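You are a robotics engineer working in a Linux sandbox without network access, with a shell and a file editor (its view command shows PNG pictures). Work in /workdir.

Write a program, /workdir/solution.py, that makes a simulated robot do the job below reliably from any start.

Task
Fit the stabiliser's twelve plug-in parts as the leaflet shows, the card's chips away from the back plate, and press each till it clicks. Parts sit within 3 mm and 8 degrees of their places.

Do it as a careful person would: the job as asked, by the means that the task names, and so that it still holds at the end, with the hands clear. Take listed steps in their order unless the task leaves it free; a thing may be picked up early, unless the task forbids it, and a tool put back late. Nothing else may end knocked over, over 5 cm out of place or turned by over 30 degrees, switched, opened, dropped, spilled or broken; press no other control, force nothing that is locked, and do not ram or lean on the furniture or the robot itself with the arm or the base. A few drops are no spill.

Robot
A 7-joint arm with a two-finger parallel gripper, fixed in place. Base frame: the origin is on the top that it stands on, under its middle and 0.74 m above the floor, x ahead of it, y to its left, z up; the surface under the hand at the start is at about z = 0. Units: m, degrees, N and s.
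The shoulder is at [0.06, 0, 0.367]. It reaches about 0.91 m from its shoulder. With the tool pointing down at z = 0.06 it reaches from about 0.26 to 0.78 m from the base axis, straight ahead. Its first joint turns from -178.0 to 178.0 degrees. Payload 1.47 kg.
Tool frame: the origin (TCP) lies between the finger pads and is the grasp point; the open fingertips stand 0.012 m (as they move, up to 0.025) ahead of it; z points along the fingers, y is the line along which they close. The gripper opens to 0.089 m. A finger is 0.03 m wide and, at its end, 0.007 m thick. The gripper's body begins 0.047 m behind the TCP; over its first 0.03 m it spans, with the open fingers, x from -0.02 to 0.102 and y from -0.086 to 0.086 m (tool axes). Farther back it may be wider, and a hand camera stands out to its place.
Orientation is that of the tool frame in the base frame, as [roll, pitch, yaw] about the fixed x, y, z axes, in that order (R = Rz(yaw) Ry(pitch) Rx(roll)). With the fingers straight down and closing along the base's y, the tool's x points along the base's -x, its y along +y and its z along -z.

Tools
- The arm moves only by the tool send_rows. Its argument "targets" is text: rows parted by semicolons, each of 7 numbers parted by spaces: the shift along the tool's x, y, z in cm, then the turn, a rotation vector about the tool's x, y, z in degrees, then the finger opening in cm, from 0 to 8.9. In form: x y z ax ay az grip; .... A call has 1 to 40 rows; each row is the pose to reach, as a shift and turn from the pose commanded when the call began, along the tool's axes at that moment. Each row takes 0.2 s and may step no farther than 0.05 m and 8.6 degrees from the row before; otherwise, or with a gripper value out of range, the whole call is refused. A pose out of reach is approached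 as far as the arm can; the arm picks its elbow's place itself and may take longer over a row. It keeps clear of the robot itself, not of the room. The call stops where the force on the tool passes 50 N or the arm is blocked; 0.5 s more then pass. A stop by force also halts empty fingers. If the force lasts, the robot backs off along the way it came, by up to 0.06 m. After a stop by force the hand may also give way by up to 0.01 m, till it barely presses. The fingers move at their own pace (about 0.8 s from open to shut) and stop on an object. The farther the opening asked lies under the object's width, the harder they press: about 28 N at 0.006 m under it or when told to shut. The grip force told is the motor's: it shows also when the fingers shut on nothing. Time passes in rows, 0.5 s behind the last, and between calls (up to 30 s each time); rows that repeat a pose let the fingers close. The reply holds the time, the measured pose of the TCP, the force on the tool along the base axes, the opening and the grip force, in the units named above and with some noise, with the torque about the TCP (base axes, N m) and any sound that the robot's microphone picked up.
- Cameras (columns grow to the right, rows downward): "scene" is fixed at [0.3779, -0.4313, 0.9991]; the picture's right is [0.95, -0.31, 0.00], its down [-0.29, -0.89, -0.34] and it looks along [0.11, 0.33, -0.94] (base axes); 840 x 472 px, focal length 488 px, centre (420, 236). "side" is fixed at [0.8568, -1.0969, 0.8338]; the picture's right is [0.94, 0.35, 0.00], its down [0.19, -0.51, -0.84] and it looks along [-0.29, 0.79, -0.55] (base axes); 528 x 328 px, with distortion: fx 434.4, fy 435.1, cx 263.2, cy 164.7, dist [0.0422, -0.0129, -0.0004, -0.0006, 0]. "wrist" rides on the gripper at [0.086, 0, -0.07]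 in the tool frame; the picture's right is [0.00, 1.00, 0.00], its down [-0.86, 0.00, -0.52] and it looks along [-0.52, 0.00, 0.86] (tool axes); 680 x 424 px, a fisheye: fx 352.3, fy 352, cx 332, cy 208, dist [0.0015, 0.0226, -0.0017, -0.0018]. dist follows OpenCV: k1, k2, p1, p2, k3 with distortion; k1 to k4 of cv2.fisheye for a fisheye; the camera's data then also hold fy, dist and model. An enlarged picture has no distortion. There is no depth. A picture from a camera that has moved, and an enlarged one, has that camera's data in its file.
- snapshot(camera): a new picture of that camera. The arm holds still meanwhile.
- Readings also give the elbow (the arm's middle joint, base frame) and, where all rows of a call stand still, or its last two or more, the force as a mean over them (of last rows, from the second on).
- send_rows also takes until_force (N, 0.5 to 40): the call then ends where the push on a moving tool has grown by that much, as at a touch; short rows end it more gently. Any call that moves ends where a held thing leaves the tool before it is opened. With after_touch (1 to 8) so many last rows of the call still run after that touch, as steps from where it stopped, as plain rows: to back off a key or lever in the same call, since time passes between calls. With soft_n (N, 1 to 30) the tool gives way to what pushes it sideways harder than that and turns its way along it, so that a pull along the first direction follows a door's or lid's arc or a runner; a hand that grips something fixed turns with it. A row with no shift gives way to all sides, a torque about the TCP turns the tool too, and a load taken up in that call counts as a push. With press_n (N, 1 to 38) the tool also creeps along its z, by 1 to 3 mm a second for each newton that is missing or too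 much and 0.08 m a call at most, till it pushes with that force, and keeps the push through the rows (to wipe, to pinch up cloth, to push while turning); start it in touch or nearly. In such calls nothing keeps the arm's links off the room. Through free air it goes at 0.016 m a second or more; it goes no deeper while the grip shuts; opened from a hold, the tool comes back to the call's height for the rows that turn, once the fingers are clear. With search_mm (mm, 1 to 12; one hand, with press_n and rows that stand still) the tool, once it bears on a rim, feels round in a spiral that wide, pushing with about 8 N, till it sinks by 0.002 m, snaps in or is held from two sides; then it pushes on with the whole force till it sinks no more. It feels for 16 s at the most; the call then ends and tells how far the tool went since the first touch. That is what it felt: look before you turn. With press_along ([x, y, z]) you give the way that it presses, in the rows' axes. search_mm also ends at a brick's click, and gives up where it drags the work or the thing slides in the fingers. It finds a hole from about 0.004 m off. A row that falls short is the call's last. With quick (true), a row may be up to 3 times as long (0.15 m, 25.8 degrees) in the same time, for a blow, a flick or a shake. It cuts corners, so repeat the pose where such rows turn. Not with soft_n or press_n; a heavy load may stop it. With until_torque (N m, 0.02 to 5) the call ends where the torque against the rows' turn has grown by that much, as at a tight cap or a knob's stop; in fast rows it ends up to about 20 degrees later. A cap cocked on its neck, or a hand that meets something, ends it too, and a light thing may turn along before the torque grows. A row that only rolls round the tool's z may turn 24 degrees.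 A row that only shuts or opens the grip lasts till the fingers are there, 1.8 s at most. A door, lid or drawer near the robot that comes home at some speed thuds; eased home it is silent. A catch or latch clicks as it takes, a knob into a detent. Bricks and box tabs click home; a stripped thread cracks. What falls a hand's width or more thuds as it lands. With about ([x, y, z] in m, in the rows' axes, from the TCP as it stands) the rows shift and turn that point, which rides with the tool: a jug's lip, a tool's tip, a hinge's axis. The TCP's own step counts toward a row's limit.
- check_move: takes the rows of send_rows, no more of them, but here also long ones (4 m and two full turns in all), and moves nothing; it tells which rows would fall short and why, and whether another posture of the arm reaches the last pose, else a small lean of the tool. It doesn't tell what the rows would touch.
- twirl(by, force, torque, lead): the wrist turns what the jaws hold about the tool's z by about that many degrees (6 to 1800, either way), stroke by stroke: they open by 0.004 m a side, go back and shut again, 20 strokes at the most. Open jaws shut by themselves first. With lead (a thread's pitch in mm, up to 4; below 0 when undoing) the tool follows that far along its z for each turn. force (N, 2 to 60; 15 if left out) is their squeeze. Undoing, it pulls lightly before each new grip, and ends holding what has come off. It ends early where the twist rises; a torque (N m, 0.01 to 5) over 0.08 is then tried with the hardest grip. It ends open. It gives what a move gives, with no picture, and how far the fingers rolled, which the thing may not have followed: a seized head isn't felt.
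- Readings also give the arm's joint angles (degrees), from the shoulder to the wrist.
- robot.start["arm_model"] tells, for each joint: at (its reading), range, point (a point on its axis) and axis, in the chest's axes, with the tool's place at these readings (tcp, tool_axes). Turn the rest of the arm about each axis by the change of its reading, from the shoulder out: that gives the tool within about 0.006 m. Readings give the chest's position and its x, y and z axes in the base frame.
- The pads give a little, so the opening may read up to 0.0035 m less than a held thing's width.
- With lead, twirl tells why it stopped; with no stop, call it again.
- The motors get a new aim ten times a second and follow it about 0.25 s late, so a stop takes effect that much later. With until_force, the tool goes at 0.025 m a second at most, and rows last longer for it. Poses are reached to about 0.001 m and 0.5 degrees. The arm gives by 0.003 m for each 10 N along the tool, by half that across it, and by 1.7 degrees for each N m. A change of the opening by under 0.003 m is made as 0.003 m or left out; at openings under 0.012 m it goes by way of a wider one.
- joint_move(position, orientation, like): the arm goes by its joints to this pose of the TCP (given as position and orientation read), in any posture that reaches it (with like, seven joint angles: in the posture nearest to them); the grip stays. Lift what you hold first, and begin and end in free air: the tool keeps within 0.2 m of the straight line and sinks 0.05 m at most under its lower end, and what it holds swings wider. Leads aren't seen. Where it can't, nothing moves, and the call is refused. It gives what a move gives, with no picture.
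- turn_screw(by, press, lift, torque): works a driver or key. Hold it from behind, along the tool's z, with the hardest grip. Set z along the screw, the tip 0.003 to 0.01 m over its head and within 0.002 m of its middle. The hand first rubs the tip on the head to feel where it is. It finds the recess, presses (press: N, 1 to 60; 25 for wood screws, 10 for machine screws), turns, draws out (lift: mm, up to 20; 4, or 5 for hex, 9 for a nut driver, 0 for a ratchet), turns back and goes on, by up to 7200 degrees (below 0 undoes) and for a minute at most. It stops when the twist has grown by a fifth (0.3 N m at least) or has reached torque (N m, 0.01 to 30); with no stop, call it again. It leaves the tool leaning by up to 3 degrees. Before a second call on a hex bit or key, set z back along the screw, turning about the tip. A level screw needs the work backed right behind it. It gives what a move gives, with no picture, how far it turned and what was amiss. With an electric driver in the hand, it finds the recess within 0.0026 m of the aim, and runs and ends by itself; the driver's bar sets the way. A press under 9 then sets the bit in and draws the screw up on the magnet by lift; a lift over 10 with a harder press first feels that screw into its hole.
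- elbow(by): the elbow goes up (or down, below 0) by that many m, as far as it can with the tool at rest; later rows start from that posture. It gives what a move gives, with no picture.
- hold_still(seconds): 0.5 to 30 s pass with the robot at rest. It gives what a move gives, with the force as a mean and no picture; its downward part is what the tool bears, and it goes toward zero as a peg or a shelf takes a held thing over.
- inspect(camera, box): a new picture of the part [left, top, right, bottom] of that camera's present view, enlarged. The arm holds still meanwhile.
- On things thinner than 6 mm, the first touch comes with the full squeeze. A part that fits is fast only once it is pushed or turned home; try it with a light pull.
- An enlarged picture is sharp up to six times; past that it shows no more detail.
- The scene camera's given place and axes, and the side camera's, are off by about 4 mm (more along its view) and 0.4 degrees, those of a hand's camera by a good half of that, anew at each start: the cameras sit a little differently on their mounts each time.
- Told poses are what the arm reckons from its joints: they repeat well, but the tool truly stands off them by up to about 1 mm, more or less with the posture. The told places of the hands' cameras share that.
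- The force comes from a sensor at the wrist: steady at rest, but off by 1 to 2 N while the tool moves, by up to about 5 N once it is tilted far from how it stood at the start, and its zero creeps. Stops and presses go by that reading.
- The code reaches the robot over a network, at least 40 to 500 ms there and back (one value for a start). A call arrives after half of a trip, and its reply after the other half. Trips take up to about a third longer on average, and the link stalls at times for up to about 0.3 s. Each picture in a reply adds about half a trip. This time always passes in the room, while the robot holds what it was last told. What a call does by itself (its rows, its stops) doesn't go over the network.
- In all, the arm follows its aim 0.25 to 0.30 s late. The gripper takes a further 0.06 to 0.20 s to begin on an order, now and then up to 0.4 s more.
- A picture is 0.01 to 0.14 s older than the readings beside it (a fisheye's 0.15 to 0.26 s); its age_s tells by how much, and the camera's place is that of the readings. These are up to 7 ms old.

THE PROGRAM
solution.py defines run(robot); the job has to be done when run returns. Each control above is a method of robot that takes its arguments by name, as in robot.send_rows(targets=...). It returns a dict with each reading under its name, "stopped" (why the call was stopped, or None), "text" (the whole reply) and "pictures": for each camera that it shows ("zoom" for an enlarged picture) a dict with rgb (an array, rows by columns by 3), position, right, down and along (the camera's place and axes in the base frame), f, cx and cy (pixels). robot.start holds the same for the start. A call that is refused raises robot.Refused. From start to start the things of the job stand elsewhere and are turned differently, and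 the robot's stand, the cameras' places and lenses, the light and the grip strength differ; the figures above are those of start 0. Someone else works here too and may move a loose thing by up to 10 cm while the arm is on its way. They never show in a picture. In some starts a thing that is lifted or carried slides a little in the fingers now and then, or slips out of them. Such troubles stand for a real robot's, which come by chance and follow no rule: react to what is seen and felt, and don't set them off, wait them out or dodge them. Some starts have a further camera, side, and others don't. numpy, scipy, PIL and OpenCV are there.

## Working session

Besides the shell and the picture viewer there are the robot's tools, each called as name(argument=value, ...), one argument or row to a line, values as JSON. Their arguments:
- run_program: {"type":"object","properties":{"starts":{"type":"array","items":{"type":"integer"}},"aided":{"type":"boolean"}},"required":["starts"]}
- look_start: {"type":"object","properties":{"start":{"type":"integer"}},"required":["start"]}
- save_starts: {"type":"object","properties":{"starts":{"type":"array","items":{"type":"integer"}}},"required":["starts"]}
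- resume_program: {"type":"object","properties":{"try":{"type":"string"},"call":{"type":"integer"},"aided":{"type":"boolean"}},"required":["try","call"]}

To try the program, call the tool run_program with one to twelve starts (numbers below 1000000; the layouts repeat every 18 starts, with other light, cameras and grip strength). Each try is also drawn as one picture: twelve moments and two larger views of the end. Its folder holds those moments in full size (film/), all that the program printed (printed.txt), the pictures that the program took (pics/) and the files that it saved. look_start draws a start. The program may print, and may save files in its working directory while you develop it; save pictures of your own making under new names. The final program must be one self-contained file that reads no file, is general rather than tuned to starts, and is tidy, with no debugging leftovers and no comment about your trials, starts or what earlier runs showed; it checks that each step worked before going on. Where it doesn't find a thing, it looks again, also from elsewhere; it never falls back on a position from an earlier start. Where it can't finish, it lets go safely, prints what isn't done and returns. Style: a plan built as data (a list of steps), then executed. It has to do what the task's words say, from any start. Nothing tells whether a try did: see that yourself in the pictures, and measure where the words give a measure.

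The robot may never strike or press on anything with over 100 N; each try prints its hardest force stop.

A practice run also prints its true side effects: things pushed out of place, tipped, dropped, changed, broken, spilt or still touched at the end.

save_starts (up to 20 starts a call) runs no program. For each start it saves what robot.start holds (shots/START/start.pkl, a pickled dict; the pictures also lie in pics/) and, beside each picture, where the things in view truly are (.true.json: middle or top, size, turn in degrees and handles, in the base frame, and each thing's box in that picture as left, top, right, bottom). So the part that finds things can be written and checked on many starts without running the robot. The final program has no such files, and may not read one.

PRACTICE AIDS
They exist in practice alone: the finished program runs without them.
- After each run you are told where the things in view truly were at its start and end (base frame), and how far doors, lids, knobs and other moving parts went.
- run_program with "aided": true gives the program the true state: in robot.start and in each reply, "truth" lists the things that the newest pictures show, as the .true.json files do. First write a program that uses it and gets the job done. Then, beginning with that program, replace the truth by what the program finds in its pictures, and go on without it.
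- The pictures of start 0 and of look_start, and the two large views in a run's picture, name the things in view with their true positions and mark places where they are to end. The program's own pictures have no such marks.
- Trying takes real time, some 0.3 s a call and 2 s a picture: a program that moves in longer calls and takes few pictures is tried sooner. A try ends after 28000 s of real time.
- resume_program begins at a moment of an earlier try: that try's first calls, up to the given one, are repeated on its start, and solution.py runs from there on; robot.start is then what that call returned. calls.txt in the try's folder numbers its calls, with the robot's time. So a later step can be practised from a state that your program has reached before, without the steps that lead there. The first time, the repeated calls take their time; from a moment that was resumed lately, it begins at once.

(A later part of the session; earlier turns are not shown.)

```bash
cd /workdir && cat src/80_grasps.py src/90_job.py src/99_run.py
```

```text
# --------------------------------------------------------------------------- choosing a grasp

HOVER = 45      # how far over a grasp the tool comes and goes
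SHORT = 5       # how far over its seat a part may be let go, to be pressed home with the fingertips


@functools.lru_cache(None)
def grasps(part, axis, width):
    """Tool poses, in the part's frame, that close on it along an axis, and how poor each hold is."""
    points, normals, _, areas = part.body.surface(1.2)
    along = points[:, axis] - (width / 2 if axis == 2 else 0)
    face = (np.abs(along + width / 2) < 0.35) & (normals[:, axis] < -0.9)
    proud = np.abs(along) > width / 2 + 0.5
    middle = np.array([0, 0, width / 2 if axis == 2 else np.average(points[face, 2], weights=areas[face])])
    closing = (turn(Z, 90), np.eye(4), turn(X, 90))[axis]
    side, depth = (a.reshape(-1, 1) for a in np.meshgrid(np.arange(-20, 21, 4), np.arange(-14, 20)))

    def under_pad(local, margin):
        across, behind = np.abs(local[:, 0] - side), depth - local[:, 2]
        return (across < PAD_WIDTH / 2 + margin) & (behind > -margin) & (behind < PAD_LENGTH + margin)

    tools, costs = [], []
    for yaw, lean in itertools.product((0, 180), range(-180, 180, 5)):
        frame = shift(*middle) @ closing @ turn(Z, yaw) @ turn(Y, lean) @ DOWN
        local = apply(inv(frame), points)
        touched = under_pad(local[face], -0.2 if axis in part.shallow else -1) * areas[face]
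        share = np.minimum(touched.sum(1) / min(areas[face].sum(), 160), 1)
        patch = touched @ points[face] / np.maximum(touched.sum(1, keepdims=True), 1e-9)
        off_middle = np.linalg.norm(np.delete(patch - middle, axis, 1), axis=1)
        cost = 2.5 * (1 - share) + 30 * np.maximum(0.25 - share, 0) + off_middle / 12
        cost += np.abs(side[:, 0]) / 16 + np.maximum(depth[:, 0] - 10, 0) / 10
        if part.axis not in (None, axis) and abs(frame[part.axis, 2]) < 0.7:
            cost += 2 * np.maximum(1 - depth[:, 0], 0)      # pads short of its middle squeeze a round part out
        for i in np.flatnonzero((share > 0.08) & ~under_pad(local[proud], 5).any(1)):
            tools.append(frame @ shift(side[i, 0], 0, depth[i, 0] - tip(width)))
            costs.append(cost[i])
    return np.array(tools), np.array(costs)


@dataclass
class Move:
    """One way of taking a part from where it lies to somewhere else."""
    cost: float
    width: float
    spin: np.ndarray        # the part's pose is first turned by this
    grasp: np.ndarray       # the tool in the part's frame
    target: np.ndarray      # the part's pose at the end
    take_opening: float
    leave_opening: float
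    kind: str = ""


class Planner:
    """Picks the next move for a part: into its socket if a grasp allows that, else a step towards it."""
    SPACINGS = ((16, 3, 0.0), (10, 2, 0.5), (6, 1, 1.3))    # opening to spare, margin beside it, cost

    def __init__(self, arm, bench):
        self.arm, self.bench = arm, bench
        self.last_move = None
        self.shunned = []       # tool poses that have led to trouble

    @staticmethod
    def plausible(tools, width):
        """Which tool poses keep the gripper off a bare table."""
        rise = tools[..., 2, :]
        lowest = rise[..., 3] + tip(width) * rise[..., 2] - PAD_WIDTH / 2 * np.abs(rise[..., 0])
        return (np.abs(rise[..., 1]) < 0.6) & (rise[..., 0] > -0.67) & (rise[..., 2] < -0.35) & (lowest > 0)

    def strain(self, tools, room):
        """How awkward it is for the arm to come down to each pose (inf: impossible)."""
        arm, hovers = self.arm, shift(z=HOVER) @ tools
        kinds = np.round(tools[:, :3] * [20, 20, 20, 0.02]).reshape(len(tools), -1)
        _, first, kind = np.unique(kinds, axis=0, return_index=True, return_inverse=True)
        kind, (above, strain) = kind.ravel(), arm.solve(hovers[first])
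        below, reached = arm.follow(tools[first], above, rounds=6)
        strain = np.where(reached & (room.arm_gap(arm, below) > 10), strain, np.inf)[kind]
        stretched = np.flatnonzero(np.minimum(above, below)[kind, 3] < 75)
        if len(stretched):  # near the end of its reach, one pose cannot stand for those like it
            above, up = arm.follow(hovers[stretched], above[kind[stretched]], rounds=6)
            below, down = arm.follow(tools[stretched], below[kind[stretched]], rounds=6)
            possible = up & down & (np.minimum(above, below)[:, 3] > LEAST_ELBOW + 1.5)
            strain[stretched] = np.where(possible & (room.arm_gap(arm, below) > 10), arm.strain(above), np.inf)
        return strain

    def distrust(self, tools):
        """The price of poses like those that have led to trouble."""
        return 1.5 * sum((np.linalg.norm(tools[:, :3, 3] - other[:3, 3], axis=1) < 15)
                         & ((tools[:, :3, :3] * other[:3, :3]).sum((1, 2)) > 2.9) for other in self.shunned)

    def rate(self, poses, tools, width, room, extras=0.0):
        """For each grasp: its least cost among the part's poses, that pose's index and the opening."""
        placings = (poses[:, None] @ tools).reshape(-1, 4, 4)
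        cost, opening = np.full(len(placings), np.inf), np.zeros(len(placings))
        left = np.flatnonzero(self.plausible(placings, width))
        for spare, margin, price in self.SPACINGS:
            if len(left):
                gap = room.gap(placings[left], (width, width + spare), margin, stride=15)
                if (gap > 0.7).any():
                    gap[gap > 0.7] = room.gap(placings[left[gap > 0.7]], (width, width + spare), margin)
                price = np.where(gap > 0.7, price + 0.4 * np.maximum(3 - gap, 0), np.inf)
                better = price < cost[left]
                cost[left[better]], opening[left[better]] = price[better], width + spare
                left = left[gap < 2]
        free = np.flatnonzero(np.isfinite(cost))
        if len(free):
            cost[free] += self.strain(placings[free], room) / 2
        cost += self.distrust(placings)
        cost, opening = cost.reshape(len(poses), -1) + np.reshape(extras, (-1, 1)), opening.reshape(len(poses), -1)
        which = cost.argmin(0)
        return cost.min(0), which, opening[which, np.arange(len(tools))]

    def best(self, part, start, targets, room, bound, extras=0.0, lean_limit=180, shallow=True):
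        """The cheapest move from the start to any of the targets, if there is one below the bound."""
        choice, extras = None, np.broadcast_to(extras, len(targets))
        for axis, width in (part.widths | part.shallow if shallow else part.widths).items():
            tools, cost = grasps(part, axis, width)
            starts = levelled(part, start) @ part.spins
            starts, level = starts[most_level(starts, axis)], np.abs(targets[:, 2, axis]) < 0.05
            if axis == part.axis:   # rolling it comes to the same as leaning the tool
                starts, level = starts[:1], level & (np.abs(targets[:, 2, 2]) > 0.999)
            if not level.any():
                continue
            ends, least = targets[level], extras[level].min()
            at_end = ends[:, None] @ tools
            lean = np.degrees(np.arccos(np.clip(-at_end[..., 2, 2], -1, 1))).min(0)
            cost = cost + lean / min(lean_limit, 90)
            use = self.plausible(starts[:, None] @ tools, width).any(0) & self.plausible(at_end, width).any(0)
            order = np.flatnonzero(use & (lean < lean_limit))
            order = order[np.argsort(cost[order])]
            for batch in np.array_split(order, len(order) // 100 + 1):
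                if not len(batch) or cost[batch[0]] + least + 0.3 > bound:
                    break
                take, spin, take_opening = self.rate(starts, tools[batch], width, room)
                total = cost[batch] + take
                hopeful = np.flatnonzero(total + least < bound)
                if len(hopeful):
                    leave, end, leave_opening = self.rate(ends, tools[batch[hopeful]], width, room, extras[level])
                    k = (total[hopeful] + leave).argmin()
                    i = hopeful[k]
                    if total[i] + leave[k] < bound:
                        bound = total[i] + leave[k]
                        choice = Move(bound, width, inv(start) @ starts[spin[i]], tools[batch[i]],
                                      ends[end[k]], take_opening[i], leave_opening[k])
        return choice

    def work_spot(self, part):
        """A free place on the table in front of the job board, at a handy reach."""
        spots = np.array([self.bench.at(x, y, 0) for x in range(-240, 241, 40) for y in (-250, -290)])
        cost = np.abs(np.linalg.norm(spots, axis=1) - 500)
        for other in self.bench.parts:
            if other is not part and other.pose is not None:
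                cost += 10 * np.maximum(120 - np.linalg.norm(spots - other.place, axis=1), 0)
        return spots[cost.argmin()]

    def set_down(self, part, attitudes):
        """Poses of the part at the work spot; the attitudes' x points away from the robot."""
        spot = self.work_spot(part)
        poses = shift(*spot) @ turn(Z, heading(spot)) @ np.array(attitudes)
        poses[:, :2, 3] += spot[:2] - place_all(poses, part.body.middle[None])[:, 0, :2]
        poses[:, 2, 3] -= place_all(poses, part.body.points)[..., 2].min(1)
        return poses

    def perches(self, part, room):
        """Poses of a flat part, the same side up, across a nest: there its edges stand free."""
        flat = turn(X, np.copysign(90, part.pose[2, 1])) @ shift(*-part.body.middle)
        poses = np.array([self.bench.chassis @ shift(*perch) @ turn(Z, yaw) @ flat
                          for perch in PERCHES for yaw in range(0, 360, 45)])
        poses[:, 2, 3] -= room.headroom(place_all(poses, cloud(part.body, 2)), 0).min(1)
        return poses

    def learn(self, failed):
        """Take note that a move has failed, at the given tool pose if that may be to blame."""
        self.last_move = None
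        if failed is not None:
            self.shunned.append(failed)

    def next_move(self, part):
        room = self.bench.room(part)
        seats = self.bench.chassis @ part.seat @ part.spins
        short = shift(z=SHORT) @ seats
        choice = None

        def consider(kind, targets, detour, **options):
            nonlocal choice
            detour += 6 * (kind != "seat" and self.last_move in ((part, kind), (part, "upright")))
            move = self.best(part, part.pose, targets, room, (choice.cost if choice else 40) - detour, **options)
            if move:
                choice = replace(move, cost=move.cost + detour, kind=kind)

        def onward(poses, targets, bound, **options):
            moves = (self.best(part, T, targets, room, bound, **options) for T in poses)
            return [move.cost if move else bound + 4 for move in moves]

        def all_round(rests):
            return self.set_down(part, [turn(Z, yaw) @ rest for rest in rests for yaw in range(0, 360, 30)])

        def poor():
            return not choice or choice.cost > 12.5

        consider("seat", seats, 0, lean_limit=12, shallow=False)
        consider("seat", short, 2.5, lean_limit=12, shallow=False)
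        if part.shallow:
            consider("seat", short, 7, lean_limit=45)
        if part.body is CARD:       # it cannot stand on the table
            if poor():
                perches = self.perches(part, room)
                consider("lying", perches, 8, extras=onward(perches, short, 8, lean_limit=45))
        else:
            upright = all_round([np.eye(4)])
            consider("upright", upright, 5)
            consider("upright", all_round(tipped(part.body, np.eye(4))), 7.5)
            if poor():
                for rest in distinct(part, [turn(Y, -90) @ turn(Z, roll) for roll in (0, 90, 180, 270)], 15):
                    extras = onward(all_round([rest]), upright, 6)
                    consider("lying", all_round([rest]), 10, extras=extras)
                    consider("lying", all_round(tipped(part.body, rest)), 12.5, extras=extras * 4)
            if not choice:
                consider("moved", all_round([turn(X, 180)]), 15)
        self.last_move = choice and (part, choice.kind)
        return choice

    def nudge(self, part):
        """The shut fingertips' pose beside a hemmed-in part, and the shift that pushes it towards the open."""
        room = self.bench.room(part)
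        points = apply(part.pose, cloud(part.body, 2))
        core, upper = part.place + 0.75 * (points - part.place) + Z, points[points[:, 2] > part.place[2]]
        flanks, top = ((0, PAD_WIDTH / 2, 7), (90, 7, PAD_WIDTH / 2)), upper[:, 2].max() - part.place[2]
        pushes = []
        for way in range(0, 360, 15):
            frame = shift(*part.place) @ turn(Z, way)
            steps, local = np.arange(0, 46, 3)[:, None] * frame[:3, 0], apply(inv(frame), points)
            sunk, height = (room.headroom(core + steps[:, None], 0) < 0).sum(1), room.headroom(part.place + steps, 0)
            slides = (sunk <= sunk[0]) & (height < height[0] + 2)
            hemmed = np.mean([room.headroom(upper + steps[:, None], margin) < 0 for margin in (6, 12, 18)], (0, 2))
            for (yaw, ahead, aside), side, rise in itertools.product(flanks, (0, -0.8, 0.8), (0, 0.65)):
                rear = local[np.abs(local[:, 1] - side * aside) < aside + 2, 0].min()
                tool = frame @ shift(rear - ahead - 2, side * aside, rise * top + tip(0)) @ turn(Z, yaw) @ DOWN
                free = room.gap(np.array([shift(*step) @ tool for step in steps]), (0, 0), stride=3) > 0.7
                for i in np.flatnonzero(np.logical_and.accumulate(free & slides))[3:]:
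                    cost = 10 * hemmed[i] + abs(side) + rise + i / 30
                    pushes += [(cost, tool @ turn(Z, roll), steps[i]) for roll in (0, 180)]
        if pushes:
            costs, tools, steps = map(np.array, zip(*pushes))
            costs += self.strain(tools, room) / 2 + self.distrust(tools)
            if np.isfinite(costs.min()):
                return tools[costs.argmin()], steps[costs.argmin()]
        raise Trouble("the fingers cannot get at it")


def tipped(body, rest):
    """Four attitudes, each tipped a little, from which a body falls back to the given one."""
    points = apply(rest, body.points - body.middle)
    foot = points[points[:, 2] < points[:, 2].min() + 0.3]
    return [turn(np.cross(Z, way), min(0.4 * np.degrees(np.arctan2((foot @ way).max(), -foot[0, 2])), 20)) @ rest
            for way in (X, -X, Y, -Y)]


def levelled(part, T):
    """A part's pose; a round one is rolled so that its y is level."""
    if part.axis is None or abs(T[2, part.axis]) > 0.95:
        return T
    rolls = T @ np.array([turn(np.eye(3)[part.axis], roll) for roll in np.arange(0, 180, 0.25)])
    return rolls[np.abs(rolls[:, 2, 1]).argmin()]


def most_level(poses, axis):
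    """In which of the poses the axis is nearest to level."""
    slopes = np.abs(poses[:, 2, axis])
    return slopes < slopes.min() + 0.05

# --------------------------------------------------------------------------- handling the parts


def over(tool, height):
    """The tool drawn back, as nearly upward as lets the fingers slide off what is between them."""
    closing = tool[:3, 1]
    return shift(*height * unit(Z - closing[2] * closing)) @ tool


class Fitter:
    """Moves the parts from where they lie into their sockets."""

    def __init__(self, robot, parts):
        self.hand = Hand(robot)
        self.bench = Bench(parts)
        self.eyes = Eyes(self.hand, self.bench)
        self.planner = Planner(self.hand.arm, self.bench)
        self.held = None    # the pose, in the tool's frame, of the part between the fingers

    def fit(self, part):
        """Get a part into its socket, with as many new holds and new tries as that takes."""
        troubles = []
        self.bench.set_fitted(part, False)
        self.planner.shunned = []
        for _ in range(24):
            tool, stuck = None, len(troubles) > 1 and troubles[-1] == troubles[-2]
            try:
                if stuck:
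                    self.eyes.survey()
                self.eyes.locate(part)
                if self.bench.in_mouth(part) and (self.hand.clicks or not stuck):
                    return self.press_home(part)
                move = self.planner.next_move(part)
                if not move:
                    self.nudge(part)
                    continue
                tool = part.pose @ move.spin @ move.grasp
                self.pick(part, move)
                tool = move.target @ move.grasp
                if move.kind == "seat":
                    return self.insert(part, move)
                self.put_down(part, move.target, move.leave_opening)
            except (Trouble, self.hand.robot.Refused) as trouble:
                print(f"{part.name}: {trouble}")
                troubles.append(str(trouble))
                if part.pose is None and tool is not None:
                    part.last_seen = self.hand.pose[:3, 3]
                self.planner.learn(None if isinstance(trouble, Dropped) else tool)
                self.let_go(part)
                if troubles.count(troubles[-1]) > 4:
                    raise
        raise Trouble("no hold on it suits its socket")

    def pick(self, part, move):
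        hand = self.hand
        hand.travel(over(part.pose @ move.spin @ move.grasp, HOVER), self.bench.room(), move.take_opening)
        self.eyes.glance(part)
        tool = part.pose @ move.spin @ move.grasp
        hand.line(over(tool, 30), pace=10)
        if not hand.line(over(tool, 2), pace=4, until_force=5):
            raise Trouble("the fingers met something on their way down")
        hand.home_in(over(tool, 2))
        short, heights = hand.aim @ inv(hand.pose), (1.3, 0.6, 0, 0)
        if move.width in part.shallow.values():     # the fingertips feel for what it lies on
            hand.fingers(move.width + min(move.width / 3, 5))
            heights = np.arange(1.5, -2.5, -0.3)
        hand.through([short @ over(tool, height) for height in heights], until_force=3)
        hand.fingers(0)
        off = untwist(inv(hand.pose) @ tool)
        if not -min(3.8, move.width - 0.6) < hand.opening - move.width < 1.5:
            raise Trouble("the fingers did not close on it")
        self.held = twist(off * [1, 0, 1, 0, 1, 0]) @ inv(move.grasp)
        part.pose, hand.clicks = None, 0
        hand.line(over(hand.aim, 25), pace=6)

    def nudge(self, part):
        """Push a part that the fingers cannot get round towards the open."""
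        hand = self.hand
        tool, step = self.planner.nudge(part)
        hand.travel(shift(z=HOVER) @ tool, self.bench.room(), grip=0)
        if hand.line(tool, pace=4, until_force=5) and hand.line(shift(*step) @ tool, pace=3, until_force=8):
            part.pose = shift(*step) @ part.pose
        self.planner.learn(tool)
        hand.line(shift(z=HOVER) @ hand.aim, pace=10)

    def carry(self, part, target):
        self.hand.travel(target @ inv(self.held), self.bench.room(), load=apply(self.held, cloud(part.body, 4)))

    def height(self, seat):
        """How far the held part stands over a pose."""
        return (self.hand.pose @ self.held)[2, 3] - seat[2, 3]

    def release(self, part, opening):
        part.pose = self.hand.pose @ self.held
        self.held = None
        self.hand.fingers(opening)
        self.hand.line(over(self.hand.aim, HOVER), pace=10)

    def put_down(self, part, target, opening):
        hand = self.hand
        self.carry(part, shift(z=20) @ target)
        tool = target @ inv(self.held)
        hand.through([shift(z=z) @ tool for z in (*range(17, 2, -3), *np.arange(3, -8, -0.4))], until_force=2.5)
        self.release(part, opening)
        part.pose = fallen_flat(part.body, part.pose)

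    def insert(self, part, move):
        hand = self.hand
        spin = pose((inv(self.bench.chassis @ part.seat) @ move.target)[:3, :3])
        short = move.target[2, 3] - (self.bench.chassis @ part.seat)[2, 3]
        for _ in range(2):
            self.carry(part, shift(z=part.travel + 14) @ self.bench.chassis @ part.seat @ spin)
            self.held = self.eyes.in_hand(part, self.held)
            seat = self.eyes.socket(part, self.held) @ part.seat @ spin
            mouth = shift(z=part.travel + 3) @ seat @ inv(self.held)
            if hand.line(mouth, pace=4, until_force=5):
                hand.home_in(mouth)
            self.push_in(part, seat, max(short, 2.5))
            if hand.clicks or self.height(seat) < part.travel - 2:
                break
            hand.line(shift(z=12) @ hand.aim, pace=4)
        else:
            raise Trouble("it does not go into its socket")
        self.release(part, move.leave_opening)
        if not hand.clicks:
            return self.press_home(part)
        self.confirm(part)

    def push_in(self, part, seat, near_enough):
        """Lower the held part into its socket and press, until it clicks or goes no deeper."""
        hand = self.hand
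        hand.line(shift(z=-part.travel - 7) @ hand.aim, pace=1.5, until_force=9)
        for on_rim in (self.height(seat) > part.travel - 2, True):
            if on_rim and not hand.clicks:
                hand.feel_in(24)
            if not hand.clicks:
                hand.press(26)
            if hand.clicks or self.height(seat) < near_enough or on_rim:
                return

    def press_home(self, part):
        """Press a part that stands in its socket's mouth down with the shut fingertips."""
        hand, bench = self.hand, self.bench
        top = apply(part.seat, part.body.middle + Z * (part.body.high - part.body.middle))
        tools = np.array([bench.chassis @ shift(*top) @ turn(Z, yaw) @ DOWN @ shift(z=-tip(0))
                          for yaw in range(0, 360, 45)])
        room = bench.room(part)
        cost = self.planner.rate(np.eye(4)[None], tools, 0, room)[0]
        if not np.isfinite(cost.min()):
            raise Trouble("the fingertips cannot get at it")
        tool = tools[cost.argmin()]
        earlier = hand.clicks
        hand.travel(shift(z=part.travel + 20) @ tool, bench.room(), grip=0)
        hand.line(tool, pace=2, until_force=3)
        hand.press(34)
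        height = hand.pose[2, 3] - tool[2, 3]
        hand.line(shift(z=HOVER) @ hand.aim, pace=10)
        hand.fingers(60)
        if hand.clicks == earlier and not (earlier and abs(height) < 1.3):
            raise Trouble("it does not click home")
        self.confirm(part)

    def confirm(self, part):
        part.pose = self.bench.chassis @ part.seat
        if not self.eyes.seated(part):
            raise Trouble("it is not seen in its place")
        self.bench.set_fitted(part, True)

    def let_go(self, part):
        """After trouble: put down what the fingers still hold, and draw them back."""
        hand = self.hand
        if self.held is not None and hand.opening > 0.6:
            with contextlib.suppress(Trouble):
                hand.line(shift(z=25) @ hand.aim, pace=6)
                attitudes = [turn(Z, yaw) @ pose((hand.pose @ self.held)[:3, :3]) for yaw in range(0, 360, 30)]
                targets = self.planner.set_down(part, attitudes)
                effort = self.eyes.effort(shift(z=80) @ targets @ inv(self.held), self.bench.room())
                return self.put_down(part, targets[effort.argmin()], hand.opening + 12)
        with contextlib.suppress(Trouble):
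            if self.held is not None and hand.opening > 0.6:
                hand.line(shift(z=-hand.aim[2, 3]) @ hand.aim, pace=4, until_force=3)
                self.release(part, hand.opening + 6)
        self.held = None
        with contextlib.suppress(Trouble):
            hand.fingers(hand.opening + 6)
            hand.line(over(hand.aim, max(110 - hand.aim[2, 3], 10)), pace=10)

    def check(self):
        """See that every part still sits in its place, and fit again any that does not."""
        for part in self.eyes.missing():
            self.fit(part)



# --------------------------------------------------------------------------- the job


def make_plan(fitter, parts):
    """The job as a list of steps: what each is called, and the action that does it."""
    return [
        ("find the stabiliser", fitter.eyes.calibrate),
        ("look over the loose parts", fitter.eyes.survey),
        *((f"fit the {part.name}", functools.partial(fitter.fit, part)) for part in parts),
        ("check the finished board", fitter.check),
        ("take the hand clear", fitter.eyes.park),
    ]


def run(robot):
    parts = leaflet_parts()
    fitter = Fitter(robot, parts)
    plan = make_plan(fitter, parts)
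    for number, (name, action) in enumerate(plan):
        try:
            action()
        except (Trouble, robot.Refused) as trouble:
            print(f"Could not {name}: {trouble}.")
            print("Not done:", "; ".join(name for name, _ in plan[number:]))
            with contextlib.suppress(Trouble, robot.Refused):
                fitter.hand.line(shift(z=max(250 - fitter.hand.aim[2, 3], 0)) @ fitter.hand.aim)
            return
    print("All twelve parts are fitted.")
```

```bash
cd /workdir && cat src/60_hand.py src/65_bench.py src/70_eyes.py
```

```text
# --------------------------------------------------------------------------- driving the robot


class Trouble(Exception):
    """A step did not go as it should; it may be tried again."""


class FellShort(Trouble):
    """The arm has not got where it was sent."""


class Dropped(Trouble):
    """The fingers have lost what they held."""


def in_rows(way, pace=25.0):
    """Evenly spaced poses along a way, at most `pace` mm and 6.5 degrees apart."""
    legs = [untwist(inv(A) @ B) for A, B in zip(way, way[1:])]
    lengths = [max(np.linalg.norm(v[:3]) / pace, np.linalg.norm(v[3:]) / 6.5, 1e-6) for v in legs]
    marks = np.cumsum([0] + lengths)
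    stops = np.interp(np.linspace(0, marks[-1], int(marks[-1]) + 2)[1:-1], marks, range(len(way)))
    return [way[int(s)] @ twist(legs[int(s)] * (s % 1)) for s in stops] + [way[-1]]


class Hand:
    """The robot's controls in base-frame poses, with the latest readings."""

    def __init__(self, robot):
        self.robot, start = robot, robot.start
        self.arm = Arm(start)
        self.lenses = start["pictures"]
        self.clicks = 0     # heard since a part was last taken up
        self.note(start)
        self.told_mount = inv(self.pose) @ camera_pose(self.lenses["wrist"])
        self.camera_error = {name: np.eye(4) for name in self.lenses}
        self.gains = {name: np.ones(3) for name in self.lenses}
        self.aim, self.grip = self.pose, self.opening

    @property
    def mount(self):
        return self.told_mount @ self.camera_error["wrist"]

    def note(self, reply):
        spin = Rotation.from_euler("xyz", reply["orientation"], degrees=True)
        self.pose = pose(spin.as_matrix(), np.array(reply["position"]) * 1000)
        self.joints = np.array(reply["joint angles"])
        self.force = np.array(reply["wrist_force"])
        self.opening, self.squeeze = reply["width"] * 1000, reply["grip_force"]
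        self.stopped = reply["stopped"]
        self.clicks += any(sound in str(reply.get("heard")) for sound in ("snap", "click"))
        if "left the tool" in str(self.stopped):
            self.aim = self.pose
            raise Dropped("it slipped out of the fingers")

    def send(self, poses, grip=None, **options):
        """One call of rows through the given poses."""
        self.grip = self.grip if grip is None else float(np.clip(grip, 0, 89))
        steps = [untwist(inv(self.aim) @ T) * [.1, .1, .1, 1, 1, 1] for T in poses]
        rows = ";".join(" ".join(f"{v:.4f}" for v in (*step, self.grip / 10)) for step in steps)
        self.note(self.robot.send_rows(targets=rows, **options))
        distance, angle = apart(poses[-1], self.pose)
        loaded = self.stopped or "press_n" in options or distance > 2 or angle > 1.5
        self.aim = self.pose if loaded else poses[-1] @ twist(0.2 * untwist(inv(poses[-1]) @ self.pose))

    def through(self, rows, grip=None, **options):
        """Rows, in as few calls as they allow; True if nothing stopped them."""
        while rows:
            near = itertools.takewhile(lambda T: apart(self.aim, T)[1] < 120, rows[:40])
            count = max(len(list(near)), 1)
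            self.send(rows[:count], grip, **options)
            if self.stopped:
                return False
            distance, angle = apart(self.pose, rows[count - 1])
            if distance > 8 or angle > 5:
                raise FellShort("the arm fell short of its aim")
            rows = rows[count:] and in_rows([self.aim, rows[count]], 45) + rows[count + 1:]
        return True

    def line(self, target, grip=None, pace=25.0, **options):
        return self.through(in_rows([self.aim, target], pace), grip, **options)

    def travel(self, target, room, grip=None, load=None):
        """Go to the target by a way that clears the room, and rest there; load: points that ride along."""
        openings = sorted((self.opening, self.opening if grip is None else grip))
        lowest = gripper_clouds(*map(round, openings))[0] if load is None else load

        def clearance(q):
            tools = self.arm.forward(q)[0]
            points = place_all(tools, lowest)
            gaps = [room.gap(tools, openings, 12), room.arm_gap(self.arm, q), room.headroom(points, 12).min(1)]
            if apart(tools[0], tools[-1])[0] > 120:     # something may have been put down unseen
                gaps.append(points[..., 2].min(1) - (55 if load is None else 28))
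            return np.min(gaps, 0)

        (joints,), (strain,) = self.arm.solve(target[None])
        if not np.isfinite(strain):
            raise Trouble("the arm does not reach there")
        q = np.linspace(self.joints, joints, int(np.abs(joints - self.joints).max() / 1.5) + 2)
        straight = np.flatnonzero(np.abs(q[:, 5]) < 15)
        if len(straight) and 0 < straight[0] and straight[-1] < len(q) - 1:    # pass that in the arm's plane
            q[:, 4] = np.interp(range(len(q)), [0, *straight[[0, -1]], len(q) - 1], [q[0, 4], 0, 0, q[-1, 4]])
        try:
            self.glide(target, q, clearance(q), grip, 40 if load is None else 25)
            if np.abs(joints - self.joints).max() > 25:
                self.swing(target, joints, clearance, grip)
        except FellShort:
            if not self.swing(target, joints, clearance, grip):
                raise
        self.settle()

    def glide(self, target, q, gap, grip, pace):
        """Follow in rows the way that the joint angles q make, lifted wherever the gap under it is small."""
        if gap.min() < -300:
            raise Trouble("there is no free way there")
        path = self.arm.forward(q)[0]
        path[0], path[-1] = self.aim, target
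        along = np.cumsum([0] + [max(d, 2 * a) for d, a in map(apart, path[:-1], path[1:])])
        beyond = np.maximum(np.abs(along[:, None] - along) - 15, 0)
        path[:, 2, 3] = np.maximum(path[:, 2, 3], np.where(
            gap < 14, path[:, 2, 3] + 14 - gap - 0.6 * beyond, -np.inf).max(1))
        if apart(self.aim, path[0])[0] > 1:
            self.go(in_rows([self.aim, path[0]]))
        rows = in_rows([self.aim, *path[1:]], pace)
        if apart(path[-1], target)[0] > 1:
            rows += [path[-1]] + in_rows([path[-1], target], 15)
        self.go(rows + [target], grip)

    def swing(self, target, joints, clearance, grip):
        """Go by the joints, in which rows let the posture stray, as high as need be; False if that cannot be."""
        for rise in (0, 40, 90, 160):
            ends = shift(z=rise) @ np.array([self.aim, target])
            q, reached = self.arm.follow(ends, [self.joints, joints])
            if reached.all() and clearance(np.linspace(*q, 60)).min() > 10:
                if rise or grip not in (None, self.grip):
                    self.go(in_rows([self.aim, ends[0]]), grip)
                angles = Rotation.from_matrix(ends[1, :3, :3]).as_euler("xyz", degrees=True)
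                try:
                    self.note(self.robot.joint_move(position=(ends[1, :3, 3] / 1000).tolist(),
                                                    orientation=angles.tolist(), like=q[1].tolist()))
                except self.robot.Refused:
                    if rise:
                        self.go(in_rows([self.aim, shift(z=-rise) @ ends[0]], 15))
                    return False
                self.aim = self.pose if self.stopped else ends[1]
                if self.stopped:
                    raise Trouble(f"the arm was stopped on its way: {self.stopped}")
                if rise:
                    self.go(in_rows([self.aim, target], 15))
                return True
        return False

    def go(self, rows, grip=None):
        if not self.through(rows, grip):
            raise Trouble(f"the arm was stopped on its way: {self.stopped}")

    def home_in(self, target):
        """Take out what the arm has fallen short of a pose nearby."""
        for _ in range(2):
            distance, angle = apart(self.pose, target)
            if distance < 0.5 and angle < 0.4:
                break
            self.send([self.aim @ inv(self.pose) @ target] * 2)

    def fingers(self, opening):
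        self.send([self.aim] * 2, opening)

    def push(self, way, force, rows, **options):
        self.send([self.aim] * rows, press_n=force, press_along=(unit(way) @ self.aim[:3, :3]).tolist(), **options)

    def ease_off(self):
        """Give way to whatever load is left on the tool."""
        for _ in range(3):
            if np.linalg.norm(self.force) > 5:
                self.push(-self.force, 1, 5)

    def press(self, force):
        """Push down until a click, with that force at most, then ease off."""
        way = -Z - 0.4 * unit(self.aim[:3, 3] * [1, 1, 0])      # inwards, as the arm gives outwards
        clicks = self.clicks
        for share, rows in ((0.3, 4), (0.55, 6), (1, 8)):
            if self.clicks == clicks and self.force[2] < share * force - 3:
                self.push(way, share * force, rows)
        self.push(way, 1, 5)
        self.ease_off()

    def feel_in(self, force):
        """Feel round on a rim for the hole, and push the held part into it."""
        self.push(-Z, force, 8, search_mm=4)
        self.ease_off()

    def settle(self):
        self.note(self.robot.hold_still(seconds=0.5))

    def look(self, points=None, camera="wrist"):
        """An enlarged picture that holds the given points."""
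        lens, error = self.lenses[camera], self.camera_error[camera]
        low, high = np.zeros(2), np.array(lens["rgb"].shape[1::-1])
        if points is not None:
            place = self.pose @ self.mount if camera == "wrist" else camera_pose(lens) @ error
            pixels = raw_pixels(lens, place, points)
            middle = (pixels.min(0) + pixels.max(0)) / 2
            half = np.maximum(np.ptp(pixels, axis=0) / 2, 40)
            low, high = np.maximum(middle - half, low), np.minimum(middle + half, high)
        if (high - low).min() < 20:
            raise Trouble("the place is out of the camera's view")
        picture = self.robot.inspect(camera=camera, box=[int(v) for v in (*low, *high)])["pictures"]["zoom"]
        view = View(balanced(picture["rgb"], self.gains[camera]), camera_pose(picture) @ error, picture["f"],
                    np.array([picture["cx"], picture["cy"]]))
        view.robot = [(body, self.pose) for body in fingers(*[round(self.opening)] * 2)]
        if camera == "wrist":
            view.tool = pose((view.pose @ inv(self.mount))[:3, :3], self.pose[:3, 3])
            view.pose = view.tool @ self.mount
        else:
            joints = self.arm.forward(self.joints)[1][0]
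            view.robot += [(HAND, self.pose)] + [(ARM_PIECE, shift(*point)) for a, b in zip(joints, joints[1:])
                                                 for point in np.linspace(a, b, 4)]
        return view

# --------------------------------------------------------------------------- what stands where


def ball(point, radius):
    return np.asarray(point) + radius * np.vstack([np.eye(3), -np.eye(3)])


def fallen_flat(body, T):
    """The pose, tipped about the body's lowest point until it lies flat."""
    points, up = apply(T, body.points), T[:3, np.abs(T[2, :3]).argmax()]
    foot, up = points[points[:, 2].argmin()], up * np.sign(up[2])
    return shift(*foot) @ turn(unit(np.cross(up, Z)), np.degrees(np.arccos(min(up[2], 1)))) @ shift(*-foot) @ T


class Bench:
    """The chassis and the parts, as far as they are known."""

    def __init__(self, parts):
        self.parts = parts
        self.chassis = None
        self.floor = None           # all that a loose part may lie on
        self.walled_room = None     # and with it what the arm has to keep off

    def set_chassis(self, chassis):
        self.chassis = chassis
        fitted = [part for part in self.parts if part.fitted]
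        for part in fitted:
            part.pose = chassis @ part.seat
        self.floor = Room(chassis, self.scenery() + [(part.body, part.pose) for part in fitted])
        self.walled_room = self.floor.plus([(WALL, chassis), (STAND, np.eye(4))])

    def set_fitted(self, part, fitted):
        part.fitted = fitted
        self.set_chassis(self.chassis)

    def at(self, x, y, z):
        return apply(self.chassis, (x, y, z))

    def ground(self, points):
        """The height of the surface under the points; narrow things do not count."""
        around = points[:, None] + level_grid((-14, 15), (-14, 15), 0, 7).reshape(-1, 3)
        under = around[..., 2] - self.floor.headroom(around, 0)
        on_mat = self.floor.headroom(points * [1, 1, 0], 0) < -5
        return np.where(on_mat, np.maximum(np.percentile(under, 30, axis=1, method="lower"), MAT), 0)

    def rested(self, body, T):
        """The pose, set flat on the surface under it if it nearly lies so."""
        middle, flat = apply(T, body.middle), fallen_flat(body, T)
        flat = shift(*middle - apply(flat, body.middle)) @ flat
        drop = apply(flat, body.points)[:, 2].min() - self.ground(middle[None])[0]
        return shift(z=-drop) @ flat if abs(drop) < 1.5 and apart(T, flat)[1] < 2 else T

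    def in_mouth(self, part):
        """Whether the part stands upright in or on its own socket."""
        seat = self.chassis @ part.seat
        off = part.place - apply(seat, part.body.middle)
        return np.hypot(*off[:2]) < 2.5 and off[2] < part.travel + 1 and part.angle(seat, part.pose) < 12

    def scenery(self):
        return [(body, self.chassis) for body in SCENERY]

    def placed_parts(self, without=None):
        return [(p.body, p.pose) for p in self.parts if p.pose is not None and p is not without]

    def room(self, without=None):
        return self.walled_room.plus(self.placed_parts(without))

    def in_sight(self, view, without=None):
        """All that a view may show: (body, pose) pairs."""
        return [*self.scenery(), (STAND, np.eye(4)), (POLE, np.eye(4)), *self.placed_parts(without), *view.robot]

# --------------------------------------------------------------------------- looking


class Eyes:
    """Takes the pictures, and keeps the bench up to date from them."""

    def __init__(self, hand, bench):
        self.hand, self.bench = hand, bench
        self.ruled_out = {}

    def stands(self, point, distance, yaws, leans):
        """Tool poses from which the wrist camera sees the point just above the fingers."""
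        spot = apply(self.hand.mount, distance * unit(np.array([0, -0.2, 1])))
        return np.array([shift(*point) @ turn(Z, yaw) @ turn(Y, -lean) @ DOWN @ shift(*-spot)
                         for yaw, lean in zip(yaws, leans)])

    def effort(self, tools, room):
        """How awkward the poses are to take from here (inf: impossible)."""
        joints, strain = self.hand.arm.solve(tools)
        gap = np.minimum(room.gap(tools, (89, 89), 12), room.arm_gap(self.hand.arm, joints))
        gap = np.minimum(gap, place_all(tools, gripper_clouds(89, 89)[0])[..., 2].min(1) - 50)
        return np.where(gap > 20, strain + np.abs(joints - self.hand.joints).max(1) / 150, np.inf)

    def close_up(self, point, radius, earlier=(), part=None, distance=175):
        """A wrist picture of the place, from a side that the earlier ones did not take."""
        hand, room = self.hand, self.bench.room()
        yaws, leans = np.array(list(itertools.product(range(0, 360, 30), (-15, 3, 22, 45)))).T
        tools = np.vstack([self.stands(point, d, yaws, leans) for d in (distance, distance + 60)])
        eyes = (tools @ hand.mount)[:, :3, 3]
        cost = self.effort(tools, room) + np.repeat([0, 0.8], len(yaws))
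        cost += np.abs(np.degrees(np.arccos(unit(eyes - point)[:, 2])) - 20) / 40
        for view in earlier:
            cosine = np.clip(unit(eyes - point) @ unit(view.eye - point), -1, 1)
            cost += np.maximum(0, 32 - np.degrees(np.arccos(cosine))) / 8
        lines = eyes[:, None, None] + np.linspace(0.5, 0.95, 30)[:, None, None] * (
            ball(point, 8)[[0, 1, 3, 4]] - eyes[:, None, None])
        cost += 4 * (self.bench.room(part).headroom(lines, 0) < 0).any(1).mean(1)
        if not np.isfinite(cost.min()):
            raise Trouble("the camera cannot get there")
        hand.travel(tools[cost.argmin()], room, grip=89)
        return hand.look(ball(point, radius))

    def park(self):
        """Swing the arm off the board, out of the scene camera's way."""
        way = heading(self.bench.at(0, -600, 0))
        self.hand.travel(turn(Z, way) @ shift(400, 0, 260) @ DOWN, self.bench.room(), grip=89)

    def overview(self):
        """Scene pictures of the job board and the table around it."""
        self.park()
        tiles = [[self.bench.at(x + dx, y + dy, 20) for dx in (-165, 165) for dy in (-150, 150)]
                 for x in (-265, 0, 265) for y in (-195, 40)]
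        views = []
        for tile in tiles:
            with contextlib.suppress(Trouble):
                views.append(self.hand.look(np.array(tile), "scene"))
        return views

    def board_views(self):
        """Wrist pictures of the circuit board from several sides."""
        hand, room, views = self.hand, self.bench.room(), []
        middle = self.bench.at(0, -30, BOARD_TOP)
        corners = np.array([self.bench.at(x, y, 20) for x in (-135, 135) for y in (-110, 50)])
        for yaw, lean in ((-130, 5), (-65, -15), (0, 45), (0, -10), (65, 25), (130, -5)):
            tools = self.stands(middle, 230, heading(middle) + yaw + np.array([0, 15, -15, 0]), [lean] * 3 + [20])
            cost = self.effort(tools, room) + [0, 0.3, 0.3, 1]
            if np.isfinite(cost.min()):
                hand.travel(tools[cost.argmin()], room, grip=89)
                views.append(hand.look(corners))
        return views

    def find_chassis(self):
        """Find the chassis roughly in the scene camera's whole picture."""
        hand = self.hand
        for swing in (0, 35, -70):
            if swing:   # the arm may hide it
                above = shift(z=max(300 - hand.aim[2, 3], 0)) @ hand.aim
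                hand.through(in_rows([hand.aim, above, turn(Z, swing) @ above]))
            score, chassis = match_chassis(hand.look(camera="scene"), shift(x=450), 560, range(0, 360, 5), 8)
            if score > 0.3:
                self.bench.set_chassis(chassis)
                self.park()
                score, chassis = match_chassis(hand.look(camera="scene"), chassis, 40, range(-6, 7), 4)
                if score > 0.4:
                    return self.bench.set_chassis(chassis)
        raise Trouble("the stabiliser is not to be seen")

    def balance(self, camera, views):
        gains = colour_gains(views, self.bench.in_sight)
        self.hand.gains[camera] = self.hand.gains[camera] * gains
        for view in views:
            view.rgb = balanced(view.rgb, gains)

    def calibrate(self):
        """Find the chassis, and learn from it how each camera's colours and place are off."""
        hand, bench = self.hand, self.bench
        hand.camera_error = {name: np.eye(4) for name in hand.lenses}
        self.find_chassis()
        views = self.board_views()
        if len(views) < 3:
            raise Trouble("the wrist camera cannot get round the circuit board")
        bench.set_chassis(match_chassis(views[0], bench.chassis, 24, range(-4, 5), 2)[1])
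        self.balance("wrist", views)
        chassis, hand.camera_error["wrist"], agreed = fit_mount(views, bench.chassis, hand.told_mount)
        if agreed < 0.55:
            raise Trouble("the wrist camera's pictures do not suit the circuit board")
        bench.set_chassis(chassis)
        views = self.overview()
        self.balance("scene", views)
        seen, agreed = self.landmarks(views, (10, 10, 6, 0.4, 0.4, 0.5), (16, 10, 5, 2.5, 1.5))
        if agreed < 0.55:
            raise Trouble("the scene camera's pictures do not suit the job board")
        hand.camera_error["scene"] = inv(views[0].pose) @ chassis @ inv(seen) @ views[0].pose

    def landmarks(self, views, spreads, reaches):
        """The chassis pose that suits scene pictures, and how well."""
        def others(view):
            return [(TRANSFORMER, self.bench.chassis), *self.bench.placed_parts(), *view.robot]
        return fit(views, LANDMARKS, self.bench.chassis, others, about(LANDMARKS), spreads, reaches)[:2]

    def survey(self):
        """Bring the job board and the loose parts up to date from the scene camera."""
        for again in (False, True):
            if again:
                self.find_chassis()
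            views = self.overview()
            seen, agreed = self.landmarks(views, (10, 10, 0.01, 0.01, 0.01, 2), (12, 6, 3, 1.5))
            if agreed > 0.55:
                break
        else:
            raise Trouble("the job board is not to be made out")
        distance, angle = apart(self.bench.chassis, seen)
        if distance > 1.5 or angle > 0.4:
            self.bench.set_chassis(seen)
        self.search(views)

    def sweep(self):
        """Look for the loose parts with the wrist camera, place by place."""
        views = []
        for x, y in ((-270, -130), (-270, 70), (-90, 120), (90, 120), (270, 70),
                     (270, -130), (90, -220), (0, -30), (-90, -220)):
            with contextlib.suppress(Trouble):
                views.append(self.close_up(self.bench.at(x, y, 20), 150, distance=260))
        self.search(views)

    def search(self, views):
        """Check each loose part's place in the views, and look for those that are not there."""
        bench = self.bench

        def sight(part, place):
            view = max(views, key=lambda v: v.shows(v.project(ball(place, 35))).sum() + v.scale(place) / 10)
            return identify(part, [view], place, bench)

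        def credit(part, taken, sighting):
            place = apply(sighting.pose, part.body.middle)
            if any(np.linalg.norm(place - other) < radius for other, radius in taken):
                return 0
            strayed = 0 if part.last_seen is None else np.hypot(*(place - part.last_seen)[:2])
            return sighting.outline + sighting.merit / 4 + sighting.cover - np.clip(strayed / 300 - 0.2, 0, 0.5)

        loose = sorted((part for part in bench.parts if not part.fitted), key=lambda part: -part.body.area)
        for part in loose:
            if part.pose is not None and self.cover(part, views) < 0.1:
                part.pose = None
        grid = apply(bench.chassis, level_grid((-440, 440), (-360, 200), 22, 2.5))
        missing = [part for part in loose if part.pose is None]
        backdrops = [Backdrop(view, view.project(grid), grid, bench.in_sight(view), 2.5) for view in views if missing]
        for part in missing:
            ruled_out = self.ruled_out.get(part, [])
            others = [other for other in bench.parts if other.pose is not None]
            places = likely_places(part, backdrops, grid, ruled_out + [(o.place, o.body.area ** 0.5 / 2) for o in others])
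            places += [apply(bench.chassis @ nest, part.body.middle) for nest in (*part.nests, part.seat)]
            places += [] if part.last_seen is None else [part.last_seen]
            found = [s for s in (sight(part, place) for place in places) if s.outline > 0.4 and s.cover > -0.3]
            rank = functools.partial(credit, part, ruled_out + [(other.place, 6) for other in others])
            best = max(found, key=rank, default=None)
            if best and rank(best) > 0:
                part.pose = best.pose

    def cover(self, part, views):
        """How well the colours in the best of the views bear out the part's pose."""
        things = functools.partial(self.bench.in_sight, without=part)
        return max((Silhouettes(part.body, [view], part.place, things).cover(part.pose)
                    for view in views if view.shows(view.project(part.place), 10)), default=-1)

    def study(self, part):
        """Take the part's exact pose from close-ups; False if it is not where it was thought to be."""
        views, place = [], part.place
        for count in range(1, 5):
            views.append(self.close_up(place, part.body.radius + 14, views, part))
            sighting = identify(part, views[-3:], place, self.bench)
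            if sighting.cover < -0.3 and count > 1:
                return False
            if sighting.outline > 0.4 and sighting.cover > -0.3:
                part.pose = self.bench.rested(part.body, sighting.pose)
                place = part.place
            plain = sighting.outline + max(sighting.cover, 0) / 2 > 0.55
            if count > 1 and plain and sighting.merit > (0.88, 0.75, 0.65)[count - 2]:
                part.last_seen = place
                return True
        return False

    def locate(self, part):
        """Make sure of where and how a loose part lies, searching ever wider for it."""
        self.ruled_out = {part: []}
        for search in (None, self.survey, self.survey, self.survey, self.sweep, self.survey, self.sweep):
            if search == self.sweep:
                self.ruled_out[part] = []
            if search:
                search()
            if part.pose is not None:
                place = part.place
                if self.study(part):
                    return
                self.ruled_out[part] += [(place, 12)] if search else []
                part.pose = None
        raise Trouble("it is not to be found")

    def glance(self, part):
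        """Check from just above a part that it still lies there, and set its pose right."""
        view = self.hand.look(ball(part.place, part.body.radius + 10))
        things = functools.partial(self.bench.in_sight, without=part)
        sighting = refine(part, [view], part.pose, things, (1.5, 1.5, 0.1, 0.1, 0.1, 2))
        cover = Silhouettes(part.body, [view], part.place, things).cover(sighting.pose)
        distance, angle = apart(part.pose, sighting.pose)
        if sighting.outline < 0.4 or cover < -0.3 or distance > 3.5 or angle > 6:
            raise Trouble("it no longer lies where it was seen")
        part.pose = sighting.pose

    def in_hand(self, part, held):
        """The pose of a held part in the tool's frame, set right from the wrist camera's picture."""
        view = self.hand.look(ball(apply(self.hand.pose @ held, part.body.middle), part.body.radius + 16))
        return between_pads(part, view, held, functools.partial(self.bench.in_sight, without=part))

    def socket(self, part, held):
        """The chassis pose as the wrist camera shows it from above the part's socket."""
        bench = self.bench
        view = self.hand.look(ball((bench.chassis @ part.seat)[:3, 3], 65))
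        others = [(FRAME, bench.chassis), (TRANSFORMER, bench.chassis), (part.body, view.tool @ held),
                  *bench.placed_parts(part), *view.robot]
        seen, agreed, _ = fit([view], CIRCUIT_BOARD, bench.chassis, lambda view: others, about(CIRCUIT_BOARD),
                              (2, 2, 0.2, 0.05, 0.05, 0.3), (3, 2, 1))
        if agreed < 0.45:
            raise Trouble("the socket is not where it was seen")
        if apart(bench.chassis, seen)[0] > 1.5:
            bench.set_chassis(pose(seen[:3, :3], [*seen[:2, 3], bench.chassis[2, 3]]))
        return seen

    def shows_seated(self, part, views):
        things = functools.partial(self.bench.in_sight, without=part)
        sightings = (refine(part, views, part.pose @ turn(X, lean), things, (1.5, 1.5, 1.5, 1, 1, 1))
                     for lean in part.leans)
        return any(s.outline > 0.45 and apart(part.pose, s.pose)[0] < 2.5 for s in sightings)

    def seated(self, part, from_here=True):
        """Whether close-ups show the part in its seat."""
        self.hand.settle()
        views = [self.hand.look(ball(part.place, part.body.radius + 14))] if from_here else []
        while not (views and self.shows_seated(part, views)):
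            if len(views) == 3:
                return False
            views.append(self.close_up(part.place, part.body.radius + 14, views, part))
        return True

    def missing(self):
        """The fitted parts that are no longer to be seen in their seats; the cover hides the fuses."""
        self.park()
        view = self.hand.look(ball(self.bench.at(0, -25, 35), 140), "scene")
        return [part for part in self.bench.parts if part.body is not FUSE
                and not (self.shows_seated(part, [view]) or self.seated(part, from_here=False))]
```

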